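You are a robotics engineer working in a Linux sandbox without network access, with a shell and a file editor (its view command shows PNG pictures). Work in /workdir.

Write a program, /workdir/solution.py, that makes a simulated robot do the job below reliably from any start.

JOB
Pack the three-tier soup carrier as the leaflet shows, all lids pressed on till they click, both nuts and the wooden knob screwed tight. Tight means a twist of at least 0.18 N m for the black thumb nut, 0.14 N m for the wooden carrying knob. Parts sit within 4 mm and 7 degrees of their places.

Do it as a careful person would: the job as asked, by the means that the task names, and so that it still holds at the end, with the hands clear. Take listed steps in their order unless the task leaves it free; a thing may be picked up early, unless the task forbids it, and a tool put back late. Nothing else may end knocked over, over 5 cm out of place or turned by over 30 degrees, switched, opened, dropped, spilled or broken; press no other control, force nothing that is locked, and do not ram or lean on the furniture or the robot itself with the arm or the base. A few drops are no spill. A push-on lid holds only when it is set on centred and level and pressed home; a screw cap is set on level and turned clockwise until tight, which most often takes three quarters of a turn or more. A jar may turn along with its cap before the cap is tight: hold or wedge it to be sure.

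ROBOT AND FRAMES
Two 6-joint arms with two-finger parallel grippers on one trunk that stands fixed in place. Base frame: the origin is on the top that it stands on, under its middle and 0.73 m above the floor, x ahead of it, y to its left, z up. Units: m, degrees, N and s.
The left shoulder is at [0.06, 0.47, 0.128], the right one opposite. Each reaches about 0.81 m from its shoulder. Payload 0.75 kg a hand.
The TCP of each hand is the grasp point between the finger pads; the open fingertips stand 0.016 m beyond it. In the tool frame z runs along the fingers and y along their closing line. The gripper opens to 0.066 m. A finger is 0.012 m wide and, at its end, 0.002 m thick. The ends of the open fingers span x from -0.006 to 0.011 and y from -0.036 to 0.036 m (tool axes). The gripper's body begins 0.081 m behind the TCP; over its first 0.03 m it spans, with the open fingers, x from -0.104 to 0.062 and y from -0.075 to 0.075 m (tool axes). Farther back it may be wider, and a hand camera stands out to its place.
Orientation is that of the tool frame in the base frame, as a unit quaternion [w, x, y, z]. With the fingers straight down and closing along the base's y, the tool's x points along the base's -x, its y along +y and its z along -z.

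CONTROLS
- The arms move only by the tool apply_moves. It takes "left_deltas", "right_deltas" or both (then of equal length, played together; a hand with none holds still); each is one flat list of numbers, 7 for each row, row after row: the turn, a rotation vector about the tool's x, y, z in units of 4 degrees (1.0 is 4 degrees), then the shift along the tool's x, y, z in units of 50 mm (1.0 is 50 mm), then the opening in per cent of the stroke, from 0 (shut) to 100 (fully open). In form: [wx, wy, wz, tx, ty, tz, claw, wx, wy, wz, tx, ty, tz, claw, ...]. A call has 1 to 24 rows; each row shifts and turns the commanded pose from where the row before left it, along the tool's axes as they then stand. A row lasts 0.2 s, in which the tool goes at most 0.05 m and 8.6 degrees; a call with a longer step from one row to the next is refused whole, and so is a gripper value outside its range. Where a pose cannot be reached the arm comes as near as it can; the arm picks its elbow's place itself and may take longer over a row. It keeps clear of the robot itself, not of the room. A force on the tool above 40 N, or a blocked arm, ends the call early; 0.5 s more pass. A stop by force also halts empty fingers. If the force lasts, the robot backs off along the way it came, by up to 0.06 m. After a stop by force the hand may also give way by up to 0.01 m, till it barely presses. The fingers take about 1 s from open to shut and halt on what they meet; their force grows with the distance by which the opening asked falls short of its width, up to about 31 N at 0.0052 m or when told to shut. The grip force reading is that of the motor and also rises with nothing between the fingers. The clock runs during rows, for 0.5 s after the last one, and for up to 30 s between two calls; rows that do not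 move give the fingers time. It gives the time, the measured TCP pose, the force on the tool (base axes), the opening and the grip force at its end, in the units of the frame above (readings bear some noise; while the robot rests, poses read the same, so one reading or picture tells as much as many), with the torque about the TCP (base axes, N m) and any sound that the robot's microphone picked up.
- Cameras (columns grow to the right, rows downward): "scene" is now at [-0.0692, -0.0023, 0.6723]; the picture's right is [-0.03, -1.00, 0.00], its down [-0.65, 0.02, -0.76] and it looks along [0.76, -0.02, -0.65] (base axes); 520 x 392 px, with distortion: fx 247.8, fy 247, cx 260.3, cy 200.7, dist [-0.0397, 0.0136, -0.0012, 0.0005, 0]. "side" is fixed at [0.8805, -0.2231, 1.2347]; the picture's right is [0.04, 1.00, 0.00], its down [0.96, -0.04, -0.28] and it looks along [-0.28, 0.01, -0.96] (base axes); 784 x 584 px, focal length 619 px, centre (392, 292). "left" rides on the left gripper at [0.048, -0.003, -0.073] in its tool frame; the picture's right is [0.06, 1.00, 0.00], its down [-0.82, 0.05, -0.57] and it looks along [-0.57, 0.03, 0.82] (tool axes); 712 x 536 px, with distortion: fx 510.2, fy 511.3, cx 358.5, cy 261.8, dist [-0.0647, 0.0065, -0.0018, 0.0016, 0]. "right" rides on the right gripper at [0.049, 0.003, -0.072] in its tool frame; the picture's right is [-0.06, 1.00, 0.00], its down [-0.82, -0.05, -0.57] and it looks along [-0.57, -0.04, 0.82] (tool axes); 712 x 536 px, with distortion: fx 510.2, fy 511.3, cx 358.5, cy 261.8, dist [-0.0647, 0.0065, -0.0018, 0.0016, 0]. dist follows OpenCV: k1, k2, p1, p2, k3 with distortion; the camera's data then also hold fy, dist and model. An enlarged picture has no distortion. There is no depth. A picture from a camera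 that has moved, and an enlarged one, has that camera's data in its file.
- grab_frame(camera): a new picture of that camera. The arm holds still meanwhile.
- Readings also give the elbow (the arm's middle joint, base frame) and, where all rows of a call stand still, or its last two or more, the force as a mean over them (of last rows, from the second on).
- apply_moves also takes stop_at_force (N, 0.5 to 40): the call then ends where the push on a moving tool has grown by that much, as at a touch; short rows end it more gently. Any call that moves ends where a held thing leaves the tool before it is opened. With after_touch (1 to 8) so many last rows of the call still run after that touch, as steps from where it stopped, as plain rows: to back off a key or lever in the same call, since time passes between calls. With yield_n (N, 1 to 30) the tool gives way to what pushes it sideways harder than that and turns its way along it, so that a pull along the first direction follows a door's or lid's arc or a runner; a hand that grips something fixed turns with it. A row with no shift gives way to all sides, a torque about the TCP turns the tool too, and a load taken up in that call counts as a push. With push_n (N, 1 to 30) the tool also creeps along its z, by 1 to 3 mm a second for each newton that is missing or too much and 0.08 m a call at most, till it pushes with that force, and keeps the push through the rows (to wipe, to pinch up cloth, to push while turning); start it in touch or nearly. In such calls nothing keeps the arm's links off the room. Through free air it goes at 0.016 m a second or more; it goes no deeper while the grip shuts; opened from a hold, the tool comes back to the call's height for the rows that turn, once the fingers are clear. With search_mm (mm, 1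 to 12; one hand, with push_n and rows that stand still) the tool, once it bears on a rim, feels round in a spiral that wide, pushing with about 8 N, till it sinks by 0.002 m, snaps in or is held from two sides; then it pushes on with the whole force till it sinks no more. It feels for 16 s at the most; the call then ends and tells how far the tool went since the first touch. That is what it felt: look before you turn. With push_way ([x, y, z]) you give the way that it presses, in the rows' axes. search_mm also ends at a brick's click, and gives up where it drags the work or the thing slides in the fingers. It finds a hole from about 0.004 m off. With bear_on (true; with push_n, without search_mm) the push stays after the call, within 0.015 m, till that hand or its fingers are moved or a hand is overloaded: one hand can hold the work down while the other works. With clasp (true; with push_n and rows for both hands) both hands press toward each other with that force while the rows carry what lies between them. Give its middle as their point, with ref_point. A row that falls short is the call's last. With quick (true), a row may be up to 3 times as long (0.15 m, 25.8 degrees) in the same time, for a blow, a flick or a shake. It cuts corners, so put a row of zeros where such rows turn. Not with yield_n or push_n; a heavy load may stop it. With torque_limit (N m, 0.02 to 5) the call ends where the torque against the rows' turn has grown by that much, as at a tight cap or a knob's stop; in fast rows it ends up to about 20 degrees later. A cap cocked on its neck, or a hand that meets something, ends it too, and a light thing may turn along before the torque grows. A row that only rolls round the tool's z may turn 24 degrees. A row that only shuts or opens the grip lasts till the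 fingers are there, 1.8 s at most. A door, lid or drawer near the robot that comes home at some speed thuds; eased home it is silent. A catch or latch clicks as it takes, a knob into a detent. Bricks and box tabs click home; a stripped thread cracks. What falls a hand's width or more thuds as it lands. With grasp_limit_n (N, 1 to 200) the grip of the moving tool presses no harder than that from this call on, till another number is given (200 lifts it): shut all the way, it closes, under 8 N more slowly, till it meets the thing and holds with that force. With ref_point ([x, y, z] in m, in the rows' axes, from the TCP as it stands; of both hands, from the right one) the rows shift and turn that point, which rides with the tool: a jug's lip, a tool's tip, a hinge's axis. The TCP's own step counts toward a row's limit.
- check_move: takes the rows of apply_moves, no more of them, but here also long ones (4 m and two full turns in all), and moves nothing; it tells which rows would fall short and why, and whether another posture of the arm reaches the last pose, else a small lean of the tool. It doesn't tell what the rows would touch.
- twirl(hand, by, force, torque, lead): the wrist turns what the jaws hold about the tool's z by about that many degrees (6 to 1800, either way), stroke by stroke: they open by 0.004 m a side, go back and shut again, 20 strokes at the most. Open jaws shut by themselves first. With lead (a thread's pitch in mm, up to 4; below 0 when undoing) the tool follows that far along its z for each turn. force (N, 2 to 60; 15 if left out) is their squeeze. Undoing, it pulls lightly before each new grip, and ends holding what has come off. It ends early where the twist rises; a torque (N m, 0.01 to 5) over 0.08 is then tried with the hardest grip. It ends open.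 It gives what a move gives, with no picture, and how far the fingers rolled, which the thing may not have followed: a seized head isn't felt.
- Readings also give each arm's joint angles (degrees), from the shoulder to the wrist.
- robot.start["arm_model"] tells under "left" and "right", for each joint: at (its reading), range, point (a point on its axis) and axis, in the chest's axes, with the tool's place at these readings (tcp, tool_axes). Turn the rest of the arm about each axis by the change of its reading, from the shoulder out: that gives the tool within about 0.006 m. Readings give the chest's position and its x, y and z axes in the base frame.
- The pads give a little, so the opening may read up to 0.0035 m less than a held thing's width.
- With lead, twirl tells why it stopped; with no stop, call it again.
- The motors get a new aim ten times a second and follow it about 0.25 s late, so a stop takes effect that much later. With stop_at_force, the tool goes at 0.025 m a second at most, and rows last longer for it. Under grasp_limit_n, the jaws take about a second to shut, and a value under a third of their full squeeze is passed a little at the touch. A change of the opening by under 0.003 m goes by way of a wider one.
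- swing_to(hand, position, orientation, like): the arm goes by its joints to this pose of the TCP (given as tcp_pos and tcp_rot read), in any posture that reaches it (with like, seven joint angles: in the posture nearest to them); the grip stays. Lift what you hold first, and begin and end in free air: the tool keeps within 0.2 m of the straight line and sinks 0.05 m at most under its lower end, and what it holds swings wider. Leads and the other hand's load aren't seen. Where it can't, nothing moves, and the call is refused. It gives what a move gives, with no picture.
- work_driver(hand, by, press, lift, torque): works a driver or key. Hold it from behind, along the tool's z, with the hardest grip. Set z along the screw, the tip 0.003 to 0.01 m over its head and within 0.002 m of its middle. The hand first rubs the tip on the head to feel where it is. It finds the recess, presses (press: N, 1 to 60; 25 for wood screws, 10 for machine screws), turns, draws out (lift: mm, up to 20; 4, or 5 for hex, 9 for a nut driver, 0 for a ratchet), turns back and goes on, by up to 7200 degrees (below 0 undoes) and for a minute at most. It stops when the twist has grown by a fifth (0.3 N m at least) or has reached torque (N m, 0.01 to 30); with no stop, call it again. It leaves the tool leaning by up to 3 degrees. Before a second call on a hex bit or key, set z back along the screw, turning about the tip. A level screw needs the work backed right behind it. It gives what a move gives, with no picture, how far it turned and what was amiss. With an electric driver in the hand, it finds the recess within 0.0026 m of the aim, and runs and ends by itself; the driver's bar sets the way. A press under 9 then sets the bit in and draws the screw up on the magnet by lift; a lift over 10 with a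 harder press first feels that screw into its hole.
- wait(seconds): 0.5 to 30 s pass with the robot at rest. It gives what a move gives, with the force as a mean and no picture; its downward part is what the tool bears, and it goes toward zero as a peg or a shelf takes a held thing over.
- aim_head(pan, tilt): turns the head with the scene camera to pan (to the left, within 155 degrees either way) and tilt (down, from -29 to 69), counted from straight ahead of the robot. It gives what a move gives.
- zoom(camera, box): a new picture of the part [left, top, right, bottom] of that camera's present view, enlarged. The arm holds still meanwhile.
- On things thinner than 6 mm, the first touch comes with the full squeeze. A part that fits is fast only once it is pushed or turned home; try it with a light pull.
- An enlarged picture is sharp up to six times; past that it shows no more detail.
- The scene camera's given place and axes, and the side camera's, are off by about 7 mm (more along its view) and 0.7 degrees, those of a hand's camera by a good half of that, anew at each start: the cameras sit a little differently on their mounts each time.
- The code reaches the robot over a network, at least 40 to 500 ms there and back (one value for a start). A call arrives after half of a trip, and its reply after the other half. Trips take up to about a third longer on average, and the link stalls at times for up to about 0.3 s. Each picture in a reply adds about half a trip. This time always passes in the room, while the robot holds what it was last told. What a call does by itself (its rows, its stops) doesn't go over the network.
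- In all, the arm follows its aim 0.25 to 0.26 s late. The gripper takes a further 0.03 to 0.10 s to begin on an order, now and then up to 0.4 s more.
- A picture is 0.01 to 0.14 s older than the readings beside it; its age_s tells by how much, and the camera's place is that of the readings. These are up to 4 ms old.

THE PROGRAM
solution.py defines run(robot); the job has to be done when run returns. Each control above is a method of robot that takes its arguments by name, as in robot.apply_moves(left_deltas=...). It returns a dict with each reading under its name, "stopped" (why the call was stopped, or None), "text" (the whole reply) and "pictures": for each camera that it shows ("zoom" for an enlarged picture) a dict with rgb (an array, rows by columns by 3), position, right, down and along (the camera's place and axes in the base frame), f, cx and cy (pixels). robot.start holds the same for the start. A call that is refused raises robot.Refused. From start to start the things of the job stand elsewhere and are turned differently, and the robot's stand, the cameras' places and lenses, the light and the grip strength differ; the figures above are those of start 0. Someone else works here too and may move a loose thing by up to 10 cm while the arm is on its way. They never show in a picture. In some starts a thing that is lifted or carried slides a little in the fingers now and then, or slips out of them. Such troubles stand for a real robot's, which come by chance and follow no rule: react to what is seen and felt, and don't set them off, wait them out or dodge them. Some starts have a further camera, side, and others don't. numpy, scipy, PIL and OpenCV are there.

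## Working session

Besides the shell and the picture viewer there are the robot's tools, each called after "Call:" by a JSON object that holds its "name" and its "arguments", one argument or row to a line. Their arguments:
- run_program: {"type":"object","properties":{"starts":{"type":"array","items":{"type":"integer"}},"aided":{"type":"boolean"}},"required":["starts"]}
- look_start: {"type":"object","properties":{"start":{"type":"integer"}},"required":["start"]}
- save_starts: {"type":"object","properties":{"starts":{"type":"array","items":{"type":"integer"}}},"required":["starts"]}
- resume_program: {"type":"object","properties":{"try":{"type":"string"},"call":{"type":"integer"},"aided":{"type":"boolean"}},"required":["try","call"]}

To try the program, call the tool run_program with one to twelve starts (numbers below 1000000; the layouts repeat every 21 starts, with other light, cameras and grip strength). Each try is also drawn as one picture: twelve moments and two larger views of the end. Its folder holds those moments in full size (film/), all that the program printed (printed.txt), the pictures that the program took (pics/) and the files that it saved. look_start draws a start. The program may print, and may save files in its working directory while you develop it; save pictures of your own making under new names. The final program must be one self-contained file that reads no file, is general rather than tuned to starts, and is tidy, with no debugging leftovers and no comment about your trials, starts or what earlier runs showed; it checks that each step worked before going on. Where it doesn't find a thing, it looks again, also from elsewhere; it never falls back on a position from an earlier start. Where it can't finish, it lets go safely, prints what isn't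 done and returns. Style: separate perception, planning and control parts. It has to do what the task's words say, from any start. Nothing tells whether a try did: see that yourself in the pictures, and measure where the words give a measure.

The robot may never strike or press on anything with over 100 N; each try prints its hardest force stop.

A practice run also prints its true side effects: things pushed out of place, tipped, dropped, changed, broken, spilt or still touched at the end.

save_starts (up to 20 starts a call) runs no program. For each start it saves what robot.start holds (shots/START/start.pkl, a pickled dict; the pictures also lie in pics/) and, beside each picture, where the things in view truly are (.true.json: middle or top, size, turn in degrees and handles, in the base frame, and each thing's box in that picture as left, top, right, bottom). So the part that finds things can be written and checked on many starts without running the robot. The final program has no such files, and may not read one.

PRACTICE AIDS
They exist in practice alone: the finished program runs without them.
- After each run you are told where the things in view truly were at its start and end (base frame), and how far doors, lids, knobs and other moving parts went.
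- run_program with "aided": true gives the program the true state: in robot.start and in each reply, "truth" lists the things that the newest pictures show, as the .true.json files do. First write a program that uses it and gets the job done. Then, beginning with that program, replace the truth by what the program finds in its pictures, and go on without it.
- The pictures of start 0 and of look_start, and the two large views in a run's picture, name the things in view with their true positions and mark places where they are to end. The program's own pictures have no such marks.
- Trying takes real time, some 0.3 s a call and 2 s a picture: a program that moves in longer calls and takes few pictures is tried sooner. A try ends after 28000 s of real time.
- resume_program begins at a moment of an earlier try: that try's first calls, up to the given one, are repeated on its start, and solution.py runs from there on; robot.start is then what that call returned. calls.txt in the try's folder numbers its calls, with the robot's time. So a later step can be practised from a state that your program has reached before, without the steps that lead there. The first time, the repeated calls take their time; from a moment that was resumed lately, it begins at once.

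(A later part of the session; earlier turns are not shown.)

```bash
cd /workdir && cat src/c_parts.py src/f_world.py
```

```text
from b_kinematics import *

# -----------------------------------------------------------------------------
# The kinds of things on the table, each drawn with its foot at the origin
# -----------------------------------------------------------------------------

ROD_X = 74
SOCKET_Y = -73.9
BOARD_TOP = 0.009
BOARD_HALF = np.array([0.165, 0.165])


class Kind:
    """What things of one kind have in common.

    paints: colours, each with points of the surface that show it.
    period: the turn after which the thing looks the same; 0 if it is round.
    foot: the radius of the face that it stands on, if that is round.
    match: how well pictures must match for such a thing to count as found.
    """

    def __init__(self, name, count, solids, paints, period=0.0, foot=0.0, mass=0.02, match=0.42):
        self.name, self.count, self.period, self.foot = name, count, period, foot * MM
        self.mass, self.match = mass, match
        self.shape = Shape(*solids)
        self.paints = {colour: np.vstack(points) for colour, points in paints.items()}
        self.radius = self.shape.high[:2].max()
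        self.height = self.shape.high[2]
        self.surface = self.shape.surface(self.shape.radius / 8, self.shape.radius / 6)
        self.skin = self.shape.surface(max(2.5 * MM, self.shape.radius / 45), 12 * MM)
        self.bulk = Shape(tube(0, foot + 3, -5, self.height / MM)) if foot else self.shape

    def __deepcopy__(self, memo):
        return self

    def resting_on(self, ground, axes):
        """The pose with these axes that has the thing on a point of the ground."""
        middle = axes[:2, 2] * self.shape.middle[2]
        return make_pose(ground - np.r_[middle, (self.surface @ axes[2]).min()], axes)

    def stances(self, toppled=False):
        """The axes with which such a thing may stand, or else lie."""
        if toppled:
            turns = np.arange(0, 2 * np.pi, 0.009 / self.shape.radius)
            return [rot_z(turn) @ rot_x(np.pi / 2) for turn in turns] + [rot_x(np.pi)] * (self not in (NUT, SPOON_HEAD))
        return [rot_z(turn) for turn in ([0] if self.foot else np.arange(0, self.period, 0.009 / self.radius))]


def tin(name, colour, fittings, mass, **paints):
    body = Lathe([(0, 0), (56, 0), (56.3, 4.2), (60, 4.2), (60, 50.1), (57.5, 50.1), (57.5, 4.5), (0, 4.5)])
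    ears = [solid for x in (1, -1) for solid in (tube(7.4, 10.1, 37, 41.4, (x * ROD_X, 0)),
                                                 box((x * 59.5, x * 65), (-4, 4), (37, 41.4)))]
    paints = {colour: [ring(60, 16), ring(60, 30)], "grey": [ring(57.5, 44)], **paints}
    return Kind(name, 1, [body, *ears, *fittings], paints, np.pi, 56, mass, match=0.3)


def squashed(kind, width):
    """A soft, round thing as it looks when it is squeezed to that width along its y."""
    corners = np.vstack([ring(*station, 24) for station in kind.shape.solids[0].profile / MM]) - kind.shape.middle
    stretch = min(width / 2 / kind.radius, 1) ** np.array([-0.16, 0.9, -0.16])
    return Kind(kind.name, 1, [Hull((corners * stretch + kind.shape.middle) / MM)], {})


def strip(start, end):
    return np.linspace(start, end, 8) * MM


FRAME = Kind("frame", 1, [
    Lathe([(0, 0), (85, 0), (85.8, 1), (85.8, 7), (85, 8), (0, 8)]),
    *(Lathe([(0, 8), (5.2, 8), (5.2, 170), (2.7, 170), (2.7, 187), (0, 187)], (x, 0)) for x in (ROD_X, -ROD_X)),
    box((-10, 10), (SOCKET_Y - 5.5, SOCKET_Y + 5.5), (8, 42)),
    box((-7.2, 7.2), (SOCKET_Y - 2.8, SOCKET_Y + 2.8), (41.9, 42.01))],
    {"steel": [ring(30, 8), ring(60, 8)]}, 2 * np.pi, 85, 1.4)
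BLUE_TIN = tin("blue tin", "blue", [box((-57.6, 57.6), (-1.1, 1.1), (5, 24.4)),
                                    box((-1.1, 1.1), (-57.6, 57.6), (5, 24.4))], 0.15)
GREEN_TIN = tin("green tin", "green", [*(tube(22.5, 25, 5, 10.1, (x, 0)) for x in (28, -28)),
                                       *(tube(11, 13.5, 5, 16, (0, y)) for y in (39, -39))], 0.15)
RED_TIN = tin("red tin", "red", [tube(0, 57.6, 7, 31)], 0.3, yellow=[ring(20, 31), ring(42, 31)])
STEEL_LID = Kind("steel lid", 1, [
    Lathe([(0, 0), (56, 0), (56, 5.2), (60.2, 5.2), (60.2, 7), (13.8, 7), (13.8, 24), (0, 24)])],
    {"steel": [ring(35, 7), ring(52, 7)], "black": [ring(13.8, 16), ring(7, 24)]}, foot=56, mass=0.1)
YOKE = Kind("yoke", 1, [
    box((-88, 88), (-12, 12), (0, 4.2)), tube(0, 2.7, 4.2, 17),
    *(tube(0, 4, 4.1, 4.21, (x, 0)) for x in (ROD_X, -ROD_X))],
    {"steel": [strip((-62, y, 4.2), (62, y, 4.2)) for y in (-6, 6)]}, np.pi, mass=0.08, match=0.48)
SPOON = Kind("spoon", 1, [
    box((-5.9, 5.9), (-1.5, 1.5), (0, 104)),
    Hull([(r * x * 16, y, 125 + r * z * 22.3) for x, z, _ in ring(1000, 0, 24)
          for r, y in ((1, 0), (0.7, 2.2), (0.7, -2.2))])],
    {"grey": [strip((0, y, 115), (0, y, 138)) for y in (-2.2, 2.2)]}, np.pi, match=0.55)
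SPOON_HANDLE = Kind("spoon", 1, SPOON.shape.solids[:1], {})
SPOON_HEAD = Kind("spoon", 1, [box((-5.9, 5.9), (-1.5, 1.5), (60, 104)), SPOON.shape.solids[1]],
                  {"steel": [strip((0, y, 65), (0, y, 138)) for y in (-2.2, 2.2)]}, np.pi)
POT_LID = Kind("pot lid", 2, [Lathe([(21.5, 0), (24.3, 0), (24.4, 13.3), (23.2, 15.1), (0, 15.1), (0, 12.1), (21.5, 12.1)])],
               {"orange": [ring(10, 15.1), ring(19, 15.1), ring(24.4, 8)]}, foot=24.3)
POT = Kind("pot", 2, [Lathe([(0, 0), (21, 0), (21, 29.1), (17.9, 29.1), (17.9, 20.5), (0, 20.5)])],
           {"white": [ring(21, 23), ring(19.5, 29.1)], "chutney": [ring(9, 20.5)]}, foot=21, mass=0.04)
ROLL = Kind("roll", 4, [Lathe([(0, 0), (14.6, 0), (18.5, 4.3), (19.4, 13), (17.2, 21), (12.4, 27), (0, 30)])],
            {"crust": [ring(17.2, 21), ring(12.4, 27), ring(5, 29)]}, foot=16, match=0.48)
KNOB = Kind("knob", 1, [
    Lathe([(3.3, 0), (13, 0), (17.8, 12), (18.8, 23.6), (16, 31), (9, 33.8), (0, 33.8), (0, 13), (3.3, 13)])],
    {"brown": [ring(18.2, 16), ring(17.4, 27.5), ring(8, 33.8)]}, foot=13)
PHIAL = Kind("phial", 2, [Lathe([(0, 0), (9, 0), (9, 26.7), (9.6, 26.7), (9.6, 37), (9, 37.7), (0, 37.7)])],
             {"yellow": [ring(9, 10), ring(9, 20)], "black": [ring(9.6, 32), ring(5, 37.7)]}, foot=9, match=0.35)
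NUT = Kind("nut", 2, [Lathe([(3.3, 0), (13.1, 0), (14.5, 2.8), (14.5, 13.7), (12.9, 16.1), (3.3, 16.1)])],
           {"black": [ring(14.4, 8), ring(10, 16.1)]}, foot=13.1)
PART_KINDS = (FRAME, BLUE_TIN, GREEN_TIN, RED_TIN, STEEL_LID, YOKE, SPOON, POT_LID, POT, ROLL, KNOB, PHIAL, NUT)
SMALL_KINDS = (POT_LID, POT, ROLL, KNOB, PHIAL, NUT)
# The heights at which something that falls onto the topmost part of the carrier comes to rest.
SHELVES = {FRAME: [8], BLUE_TIN: [4, 24.4, 46], GREEN_TIN: [4, 22.5, 46], RED_TIN: [47], STEEL_LID: [7, 25]}
# What a hand's camera may see of a thing from so near by that the rest is out of view.
DETAILS = {FRAME: [Kind("socket", 1, FRAME.shape.solids[3:], {}),
                   *(Kind("stud", 1, [tube(0, 2.7, 176, 187, (x, 0))], {}) for x in (ROD_X, -ROD_X))],
           YOKE: [Kind("stud", 1, YOKE.shape.solids[1:2], {})]}

BOARD = Kind("board", 2, [box((-165, 165), (-165, 165), (0, 9))],
             {"wood": [strip((-150, y, 9), (150, y, 9)) for y in (-150, -75, 0, 75, 150)]}, np.pi, match=0.25)
LEAFLET = Kind("leaflet", 1, [
    slab([(0, 3), (-3.5, 1), (-147, 262), (-150.5, 260)], 210), box((-190, 0), (-210, 210), (0, 3)),
    *(Hull([(x, y + side, z) for x, z in ((-5, 3), (-180, 3), (-127, 220)) for side in (-1.5, 1.5)])
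      for y in (-125, 125))],
    {"grey": [strip((x, -200, 3), (x, 200, 3)) for x in (-30, -90)]}, 2 * np.pi, match=0.25)
RESTS = Kind("yoke rests", 1, [box((x - 6, x + 6), (-15.5, 15.5), (-8, 0)) for x in (46, -46)], {})
HOLDER = Kind("spoon holder", 1, [box((-10, 10), (-5.5, 5.5), (0, 34))],
              {"brown": [strip((-7, y, 6), (7, y, 28)) for y in (-5.5, 5.5)]}, np.pi)
HELD_SPOON = Kind("spoon holder", 1, [*HOLDER.shape.solids, *SPOON.shape.solids],
                  {colour: [points] for kind in (HOLDER, SPOON) for colour, points in kind.paints.items()},
                  np.pi, match=0.3)
from e_belief import *

# =============================================================================
# Perception: finding and following the things
# =============================================================================

TABLE_LOW, TABLE_HIGH = np.array([0.12, -0.6]), np.array([0.78, 0.6])
SEARCH_CELL = 0.11
ROUGHNESS = {BOARD: 1.5, LEAFLET: 3.0, SPOON: 0.4, HELD_SPOON: 1.5, HOLDER: 0.5, ROLL: 0.3, KNOB: 0.25}
SECOND_THOUGHTS = sigmas(2.5, 2.5, 2, 2)
# A hand's camera sees what that hand holds always from the same side, and so with the same error in depth.
HELD_DEPTH_NOISE = 4 * MM
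TABLE_SPOTS = grid(TABLE_LOW, TABLE_HIGH, SEARCH_CELL)


def fit_noise(view, kind, pose):
    """The covariance of the errors that every fit has, however many edges it uses."""
    middle = apply(pose, kind.shape.middle)
    way = middle - view.eye
    blur = ROUGHNESS.get(kind, 0.12) * MM + 0.2 * norm(way) / view.f
    lean = blur / kind.shape.radius
    noise = np.diag(np.repeat([blur, lean], 3) ** 2)
    noise[:3, :3] += np.outer(way, way) * (1.5 * lean) ** 2
    to_origin = lever(pose[:3, 3] - middle)
    return to_origin @ noise @ to_origin.T


def best_supported(hints):
    """Sorts hints, each a score, a middle, axes and a view, by their own score and those of hints nearby in other views."""
    scores, middles, _, views = map(np.array, zip(*hints))
    support = scores ** 2
    for number, near in enumerate(cKDTree(middles).query_ball_point(middles, 0.009)):
        support[number] += sum({views[other]: scores[other] ** 2 for other in sorted(near, key=scores.item)}.values())
    return [hints[number] for number in np.argsort(-support)]


class World:
    """All things, arms and cameras, with one filter over their errors."""

    def __init__(self, arms, cameras):
        self.arms, self.cameras = arms, cameras
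        self.things = [Thing(kind) for kind in (BOARD, LEAFLET, RESTS, HELD_SPOON, *PART_KINDS) for _ in range(kind.count)]
        self.filter = Filter([*arms.values(), *cameras.values(), *self.things])

    def of(self, *kinds):
        return [thing for thing in self.things if thing.kind in kinds]

    def known(self):
        return [thing for thing in self.things if thing.found]

    def solids(self, but=None):
        return [(thing.kind.shape, thing.pose) for thing in self.known() if thing is not but and thing.kind is not BOARD]

    def off_board(self, spots):
        """How far spots lie outside the nearer board; below 0 is inside."""
        overs = [np.abs((spots - board.pose[:2, 3]) @ board.pose[:2, :2]) - BOARD_HALF for board in self.of(BOARD) if board.found]
        gaps = [norm(np.maximum(over, 0)) + np.minimum(over.max(-1), 0) for over in overs]
        return np.min([np.ones(spots.shape[:-1]), *gaps], 0)

    def shelves(self, kind):
        """The middles of the levels in and on the carrier at which a thing of a kind may lie."""
        tops = [thing for thing in self.of(*SHELVES) if thing.seated and thing.found][-1:]
        middles = [apply(top.pose, UP * height * MM) for top in tops for height in SHELVES[top.kind]]
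        return middles if kind in SMALL_KINDS else middles[-1:]

    def in_carrier(self, kind, middle):
        return any(norm((middle - shelf)[:2]) < 0.055 and middle[2] > shelf[2] for shelf in self.shelves(kind))

    def rests(self, kind, spot, axes):
        """The poses in which a thing with these axes may have come to rest near a spot."""
        gap = self.off_board(spot[:2])
        out = np.r_[self.off_board(spot[:2] + 1e-6 * np.eye(2)) - gap, 0] / 1e-6
        foot = max(kind.foot, 0.012)
        if kind in (BOARD, LEAFLET):
            ways = [(0, np.zeros(3))]
        elif self.in_carrier(kind, spot):
            ways = [(shelf[2], np.zeros(3)) for shelf in self.shelves(kind)]
        else:
            ways = [(height, np.zeros(3)) for height, fits in ((BOARD_TOP, gap < 0.008), (0, gap > foot - 0.012)) if fits]
            if -0.008 < gap < foot + 0.012:
                ways += [(BOARD_TOP / span, np.cross(UP, out) * np.arcsin(BOARD_TOP / (span * foot)))
                         for span in (1.1, 1.4, 1.9)]
        if kind is YOKE:
            ways += [(BOARD_TOP + 0.008, axes[:, 1] * lean * DEG) for lean in (0, 5, -5)]
        return [make_pose([*spot[:2], height], rotation(lean)) @ kind.resting_on(np.zeros(3), axes) for height, lean in ways]

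    def stands_flat(self, kind, pose):
        level = BOARD_TOP * (pose[2, 3] > BOARD_TOP / 2)
        return kind is not SPOON and abs(pose[2, 3] - level) < 2.5 * MM and tilt_of(pose) < 2.5 * MM / kind.radius

    def place(self, thing, pose, view):
        """Starts afresh with a thing that a view shows at a pose."""
        if self.stands_flat(thing.kind, pose):
            level = BOARD_TOP * (pose[2, 3] > BOARD_TOP / 2)
            pose = make_pose(view.at_height(view.project(pose[:3, 3]), level), rot_z(yaw_of(pose)))
            spread = sigmas(60, 0.2, 0.15, 5)
        else:
            spread = sigmas(60, 3, 0.15 / thing.kind.shape.radius, 8)
        thing.relative, thing.parent = pose, None
        self.filter.forget(thing, spread)
        across = np.linalg.svd([thing.middle - view.eye])[2][1:] @ lever(thing.middle - thing.pose[:3, 3])[:3]
        self.filter.measure(across @ self.filter.between(thing, view.camera), np.zeros(2), np.full(2, 2 * MM))

    def note_seated(self, thing, relative):
        """A part in its seat is level with what it rests on, and at a known height over that."""
        thing.seated = True
        if thing.kind not in (ROLL, SPOON):
            change = np.r_[relative[2, 3] - thing.relative[2, 3], np.cross(thing.relative[:3, 2], UP)[:2]]
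            self.filter.measure(np.eye(self.filter.size)[thing.slots][2:5], change, sigmas(0, 0.5, 0.2, 0)[2:5])

    def enter(self, view):
        """Takes over the postures of a view, and gives it the camera's pose and the robot's shapes."""
        for side, (q, opening) in view.postures.items():
            self.filter.move(self.arms[side], q, opening)
        view.pose = view.camera.pose
        view.robot = [(shape, pose) for arm in self.arms.values() for shape, pose in arm.solids()
                      if arm is not view.camera.parent or shape in FINGERS.values()]

    def shown_share(self, view, thing, detail=None):
        """The share of a thing, or of a detail of it, that lies in a view and is not hidden by others."""
        others = in_the_way(view, self.solids(but=thing), thing.middle, thing.kind.shape.radius)
        return view.visible(apply(thing.pose, (detail or thing.kind).surface[::5]), others).mean()

    def guise(self, view, thing):
        """What a view shows of a thing: the thing as it now looks, a detail, or None."""
        share = self.shown_share(view, thing)
        details = (detail for detail in DETAILS.get(thing.kind, ()) if share < 0.2 and self.shown_share(view, thing, detail) > 0.5
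                   and 0.03 < view.depth(apply(thing.pose, detail.shape.middle)) < 0.2)
        return next(details, thing.guise or thing.kind if share > 0.06 else None)

    @contextlib.contextmanager
    def looking_back(self):
        """Puts the arms back to their present postures after work on earlier views."""
        present = [(arm, arm.q, arm.opening) for arm in self.arms.values()]
        yield
        for posture in present:
            self.filter.move(*posture)

    def learn(self, view, thing, sought):
        """Fits a thing to a view and takes in the result. A sought thing that is not where expected is sought farther off."""
        self.enter(view)
        kind, others = self.guise(view, thing) or thing.kind, self.solids(but=thing)
        slopes, grain = self.filter.between(thing, view.camera), FINEST_GRAIN * (1.7 if thing.kind is ROLL else 1)
        prior = slopes @ self.filter.covariance @ slopes.T + fit_noise(view, kind, thing.pose)
        fit = Fit([view], kind, thing.pose, prior, others, grain)
        if sought and fit.seen > 0.45 and not fit.good:
            wider = prior + slopes[:, thing.slots] * SECOND_THOUGHTS ** 2 @ slopes[:, thing.slots].T
            second = Fit([view], kind, thing.pose, wider, others, grain)
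            if second.good and second.seen > 0.4 and (second.quality > fit.quality + 0.15 or fit.surprise > 5):
                self.filter.loosen(thing, SECOND_THOUGHTS)
                fit, prior = second, wider
        if fit.passable if sought or kind in DETAILS.get(thing.kind, ()) else fit.good:
            if thing.parent and thing.parent is view.camera.parent:
                depth = np.r_[unit(thing.middle - view.eye) * HELD_DEPTH_NOISE, 0, 0, 0]
                fit.weaken(prior, np.outer(depth, depth))
            self.filter.update(slopes, prior, fit.change, fit.information)
        return fit

    def observe(self, view, things, sought=None):
        """Learns from how the things look in a view, from the plainest to the sought one; returns the fit of each."""
        def plainness(thing):
            share = view.visible(apply(thing.pose, thing.kind.surface[::5]), []).mean()
            return (thing is not sought) * share ** 2 * thing.kind.shape.radius ** 0.3 / ROUGHNESS.get(thing.kind, 0.12)

        self.enter(view)
        fits = {thing: self.learn(view, thing, thing is sought) for thing in sorted(things, key=plainness, reverse=True)}
        self.enter(view)
        return fits

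    def find_bearings(self, view):
        """Learns roughly where a hand's camera points."""
        self.enter(view)
        _, pose = align(view, [(thing.kind.shape, thing.pose) for thing in self.known()])
        board = self.of(BOARD)[0]
        spot = view.at_height(view.centre, 0)
        moved = difference(view.pose @ inverse(pose) @ make_pose(spot), make_pose(spot))
        seen = np.kron(np.eye(2), view.pose[:3, :3].T)[[0, 1, 5]]
        slopes = seen @ lever(spot - board.pose[:3, 3]) @ self.filter.between(board, view.camera)
        self.filter.measure(slopes, seen @ moved, np.array([5 * MM, 5 * MM, 1.2 * DEG]))

    def glimpses(self, view, kind, spots, stances):
        """Yields a score, a middle and axes wherever the view hints at a thing near one of the spots or in the carrier."""
        grounds = [(*spot, BOARD_TOP / 2) for spot in spots[np.argsort(spots @ view.pose[:2, 2])]] + self.shelves(kind)
        for ground, axes in itertools.product(grounds, stances):
            pose = kind.resting_on(ground, axes)
            middle = apply(pose, kind.shape.middle)
            if view.shows(middle, -SEARCH_CELL / 2 * view.f / norm(middle - view.eye)):
                patch = view.whole(view.depth(middle) / view.f / max(kind.radius / 25, 1.2 * MM), self.known())
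                reach = int(0.6 * SEARCH_CELL * patch.f / patch.depth(middle))
                scores = patch.sweep_colours(kind, pose, None, reach)
                if scores.max() > 0.4:
                    scores = scores * patch.sweep_edges(*patch.outline(kind.shape, pose, None, 4)[1:3], reach)
                    tops = (scores == cv2.dilate(scores, np.ones((15, 15)))) & (scores > max(0.6 * scores.max(), 0.05))
                    for row, column in np.argwhere(tops)[:6]:
                        there = patch.at_height(patch.project(middle) + [column - reach, row - reach], middle[2])
                        if np.all((TABLE_LOW < there[:2]) & (there[:2] < TABLE_HIGH)) or kind is LEAFLET:
                            yield scores[row, column], there, axes

    def examine(self, views, kind, middle, stances):
        """Fits a thing that the first view shows at about middle; returns its match, from 0 to 1, and its pose."""
        things, first = self.solids(), views[0]
        points = apply(make_pose(middle - kind.shape.middle), kind.surface[::4])
        worth = {view: view.visible(points, in_the_way(view, things, middle, kind.shape.radius)).mean() for view in views[1:]}
        views = [first, *sorted((view for view in worth if worth[view] > 0.4), key=worth.get)[-4:]]
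        lean = 0.12 / kind.shape.radius if len(views) > 1 else 0.7
        prior = np.diag(sigmas(3, 2.5 if kind in PART_KINDS and len(views) > 1 else 0.3, lean if kind in PART_KINDS else 0.01, 8) ** 2)
        matches = [(0.0, None)]
        for axes in stances:
            for pose in self.rests(kind, middle, axes):
                there = apply(pose, kind.shape.middle)
                pose = shifted(pose, first.at_height(first.project(middle), there[2]) - there)
                if kind.foot and kind.period:
                    pose = best_turn(first, kind, pose)
                fit = Fit(views, kind, pose, prior, things, 0.7 * MM)
                if fit.seen > 0.3:
                    likely = 1 if self.stands_flat(kind, pose) else 0.96
                    matches.append((likely * fit.quality * np.sqrt(fit.colour()) * min(fit.seen, 1) ** 0.25, fit.pose))
        return max(matches, key=rank)

    def examine_fully(self, views, kind, middle, axes):
        """Examines a thing with these axes, and a small one that matches only in part also as if it had toppled."""
        score, pose = self.examine(views, kind, middle, [axes])
        if kind not in SMALL_KINDS or len(views) == 1 or not 0.22 < score < 0.58:
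            return score, pose
        toppled_score, toppled = self.examine(views, kind, apply(pose, kind.shape.middle), kind.stances(True))
        return max((score, pose), (0.91 * toppled_score, toppled), key=rank)

    def has_room(self, kind, middle):
        points = middle + grid([-0.6] * 3, [0.6] * 3, 0.4) * (kind.shape.high - kind.shape.middle).min()
        points = np.vstack([points, middle + ring(kind.shape.high[:2].min() / MM / 2, 0, 8)])
        hollow = self.in_carrier(kind, middle)
        others = [(thing.kind.shape if hollow and thing.kind is not kind else thing.kind.bulk, thing.pose)
                  for thing in self.known() if thing.kind not in (BOARD, HOLDER, RESTS) or kind is BOARD]
        return all(shape.distance(apply(inverse(pose), points), 0.01) > 0 for shape, pose in others)

    def search(self, kind, views, spots, stances, jointly):
        """Seeks the missing things of a kind near the spots; returns those that it found.

        Hints are examined in all views jointly, or else in the one that gave them.
        """
        missing = [thing for thing in self.things if thing.name == kind.name and not thing.found]
        for view in views:
            self.enter(view)
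        hints = [(*hint, view) for view in views for hint in self.glimpses(view, kind, spots, stances)]
        tried, matches, found = [], [], []
        for _, middle, axes, view in best_supported(hints) if jointly and hints else sorted(hints, key=rank, reverse=True):
            repeats = sum(norm(middle - other) < 0.015 for other in tried)
            if len(tried) < 5 + 5 * jointly + 3 * len(missing) and repeats < 2 and self.has_room(kind, middle):
                tried.append(middle)
                others = [other for other in views if jointly and other is not view]
                matches.append((*self.examine_fully([view, *others], kind, middle, axes), view))
        for score, pose, view in sorted(matches, key=rank, reverse=True):
            if score > kind.match and len(found) < len(missing) and self.has_room(kind, apply(pose, kind.shape.middle)):
                found.append(missing[len(found)])
                self.enter(view)
                self.place(found[-1], pose, view)
        for view in views if jointly else ():
            self.observe(view, found)
        return found

    def sketch(self, overview, tiles):
        """Finds what the head's camera shows."""
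        self.search(BOARD, [overview], TABLE_SPOTS, [rot_z(turn * DEG) for turn in (-4, 0, 4)], False)
        self.search(LEAFLET, [overview], TABLE_SPOTS, [rot_z(turn * DEG) for turn in range(-18, 19, 3)], False)
        for tile in tiles:
            self.observe(tile, self.known())
        for kind in (HELD_SPOON if kind is SPOON else kind for kind in PART_KINDS):
            self.search(kind, tiles, TABLE_SPOTS, kind.stances(), False)

    def calibrate(self, views):
        """Learns the arms' errors from how their cameras see the things that plainly stand flat."""
        marks = [thing for thing in self.known() if self.stands_flat(thing.kind, thing.pose)]

        def wealth(view):
            self.enter(view)
            return view.visible(np.array([thing.middle for thing in marks]), []).sum()

        for view in sorted(views, key=lambda view: (view.camera.parent is None, wealth(view)), reverse=True):
            self.enter(view)
            if self.filter.doubt(view.camera, None)[3:].max() > 2 * DEG:
                self.find_bearings(view)
            self.observe(view, marks)
        self.refine(views, marks)

    def review(self, views):
        """Fits each part to all views at once, and gives up those that they do not bear out."""
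        for view in views:
            self.enter(view)
        for thing in (thing for thing in self.known() if thing.kind not in (BOARD, LEAFLET)):
            pose, middle, thing.relative = thing.pose, thing.middle, None
            first = max((view for view in views if not view.camera.parent),
                        key=lambda view: view.shows(apply(pose, thing.kind.surface)).mean())
            others = [view for view in views if view.camera.parent]
            score, fitted = self.examine_fully([first, *others], thing.kind, middle, rot_z(yaw_of(pose)))
            if score > thing.kind.match:
                self.place(thing, fitted, first)
        self.refine(views, self.known())

    def refine(self, views, things):
        """Goes through the views once more, from the present estimate."""
        self.filter.covariance *= 5
        for thing in things:
            flat = self.stands_flat(thing.kind, thing.pose)
            self.filter.forget(thing, sigmas(2, 0.2, 0.15, 2) if flat else sigmas(2, 2, 0.1 / thing.kind.shape.radius, 2))
        for view in views:
            self.observe(view, things)

    def complete(self, views, spots=TABLE_SPOTS):
        """Seeks all missing things in the views. The yoke's rests lie where it is first seen."""
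        with self.looking_back():
            for kind, toppled in itertools.product(PART_KINDS, (False, True)):
                if kind is SPOON and self.of(HELD_SPOON):
                    self.find_spoon(views)
                elif not all(thing.found for thing in self.of(kind)) and not (toppled and kind.radius > 0.03):
                    guise = SPOON_HEAD if kind is SPOON and toppled else kind
                    self.search(guise, views, spots, guise.stances(toppled), True)
        rests, yoke = self.of(RESTS, YOKE)
        if yoke.found and not rests.found:
            rests.relative = yoke.pose

    def find_spoon(self, views):
        """Seeks the spoon and its holder as one thing, and then follows each on its own."""
        holder, spoon = self.of(HELD_SPOON, SPOON)
        if holder.found or self.search(HELD_SPOON, views, TABLE_SPOTS, HELD_SPOON.stances(), True):
            holder.kind, spoon.parent, spoon.relative = HOLDER, holder, np.eye(4)
            self.filter.forget(spoon, sigmas(1, 0.3, 2, 4))
            self.filter.attach(spoon, None)
            for view in views:
                self.observe(view, [spoon])
```

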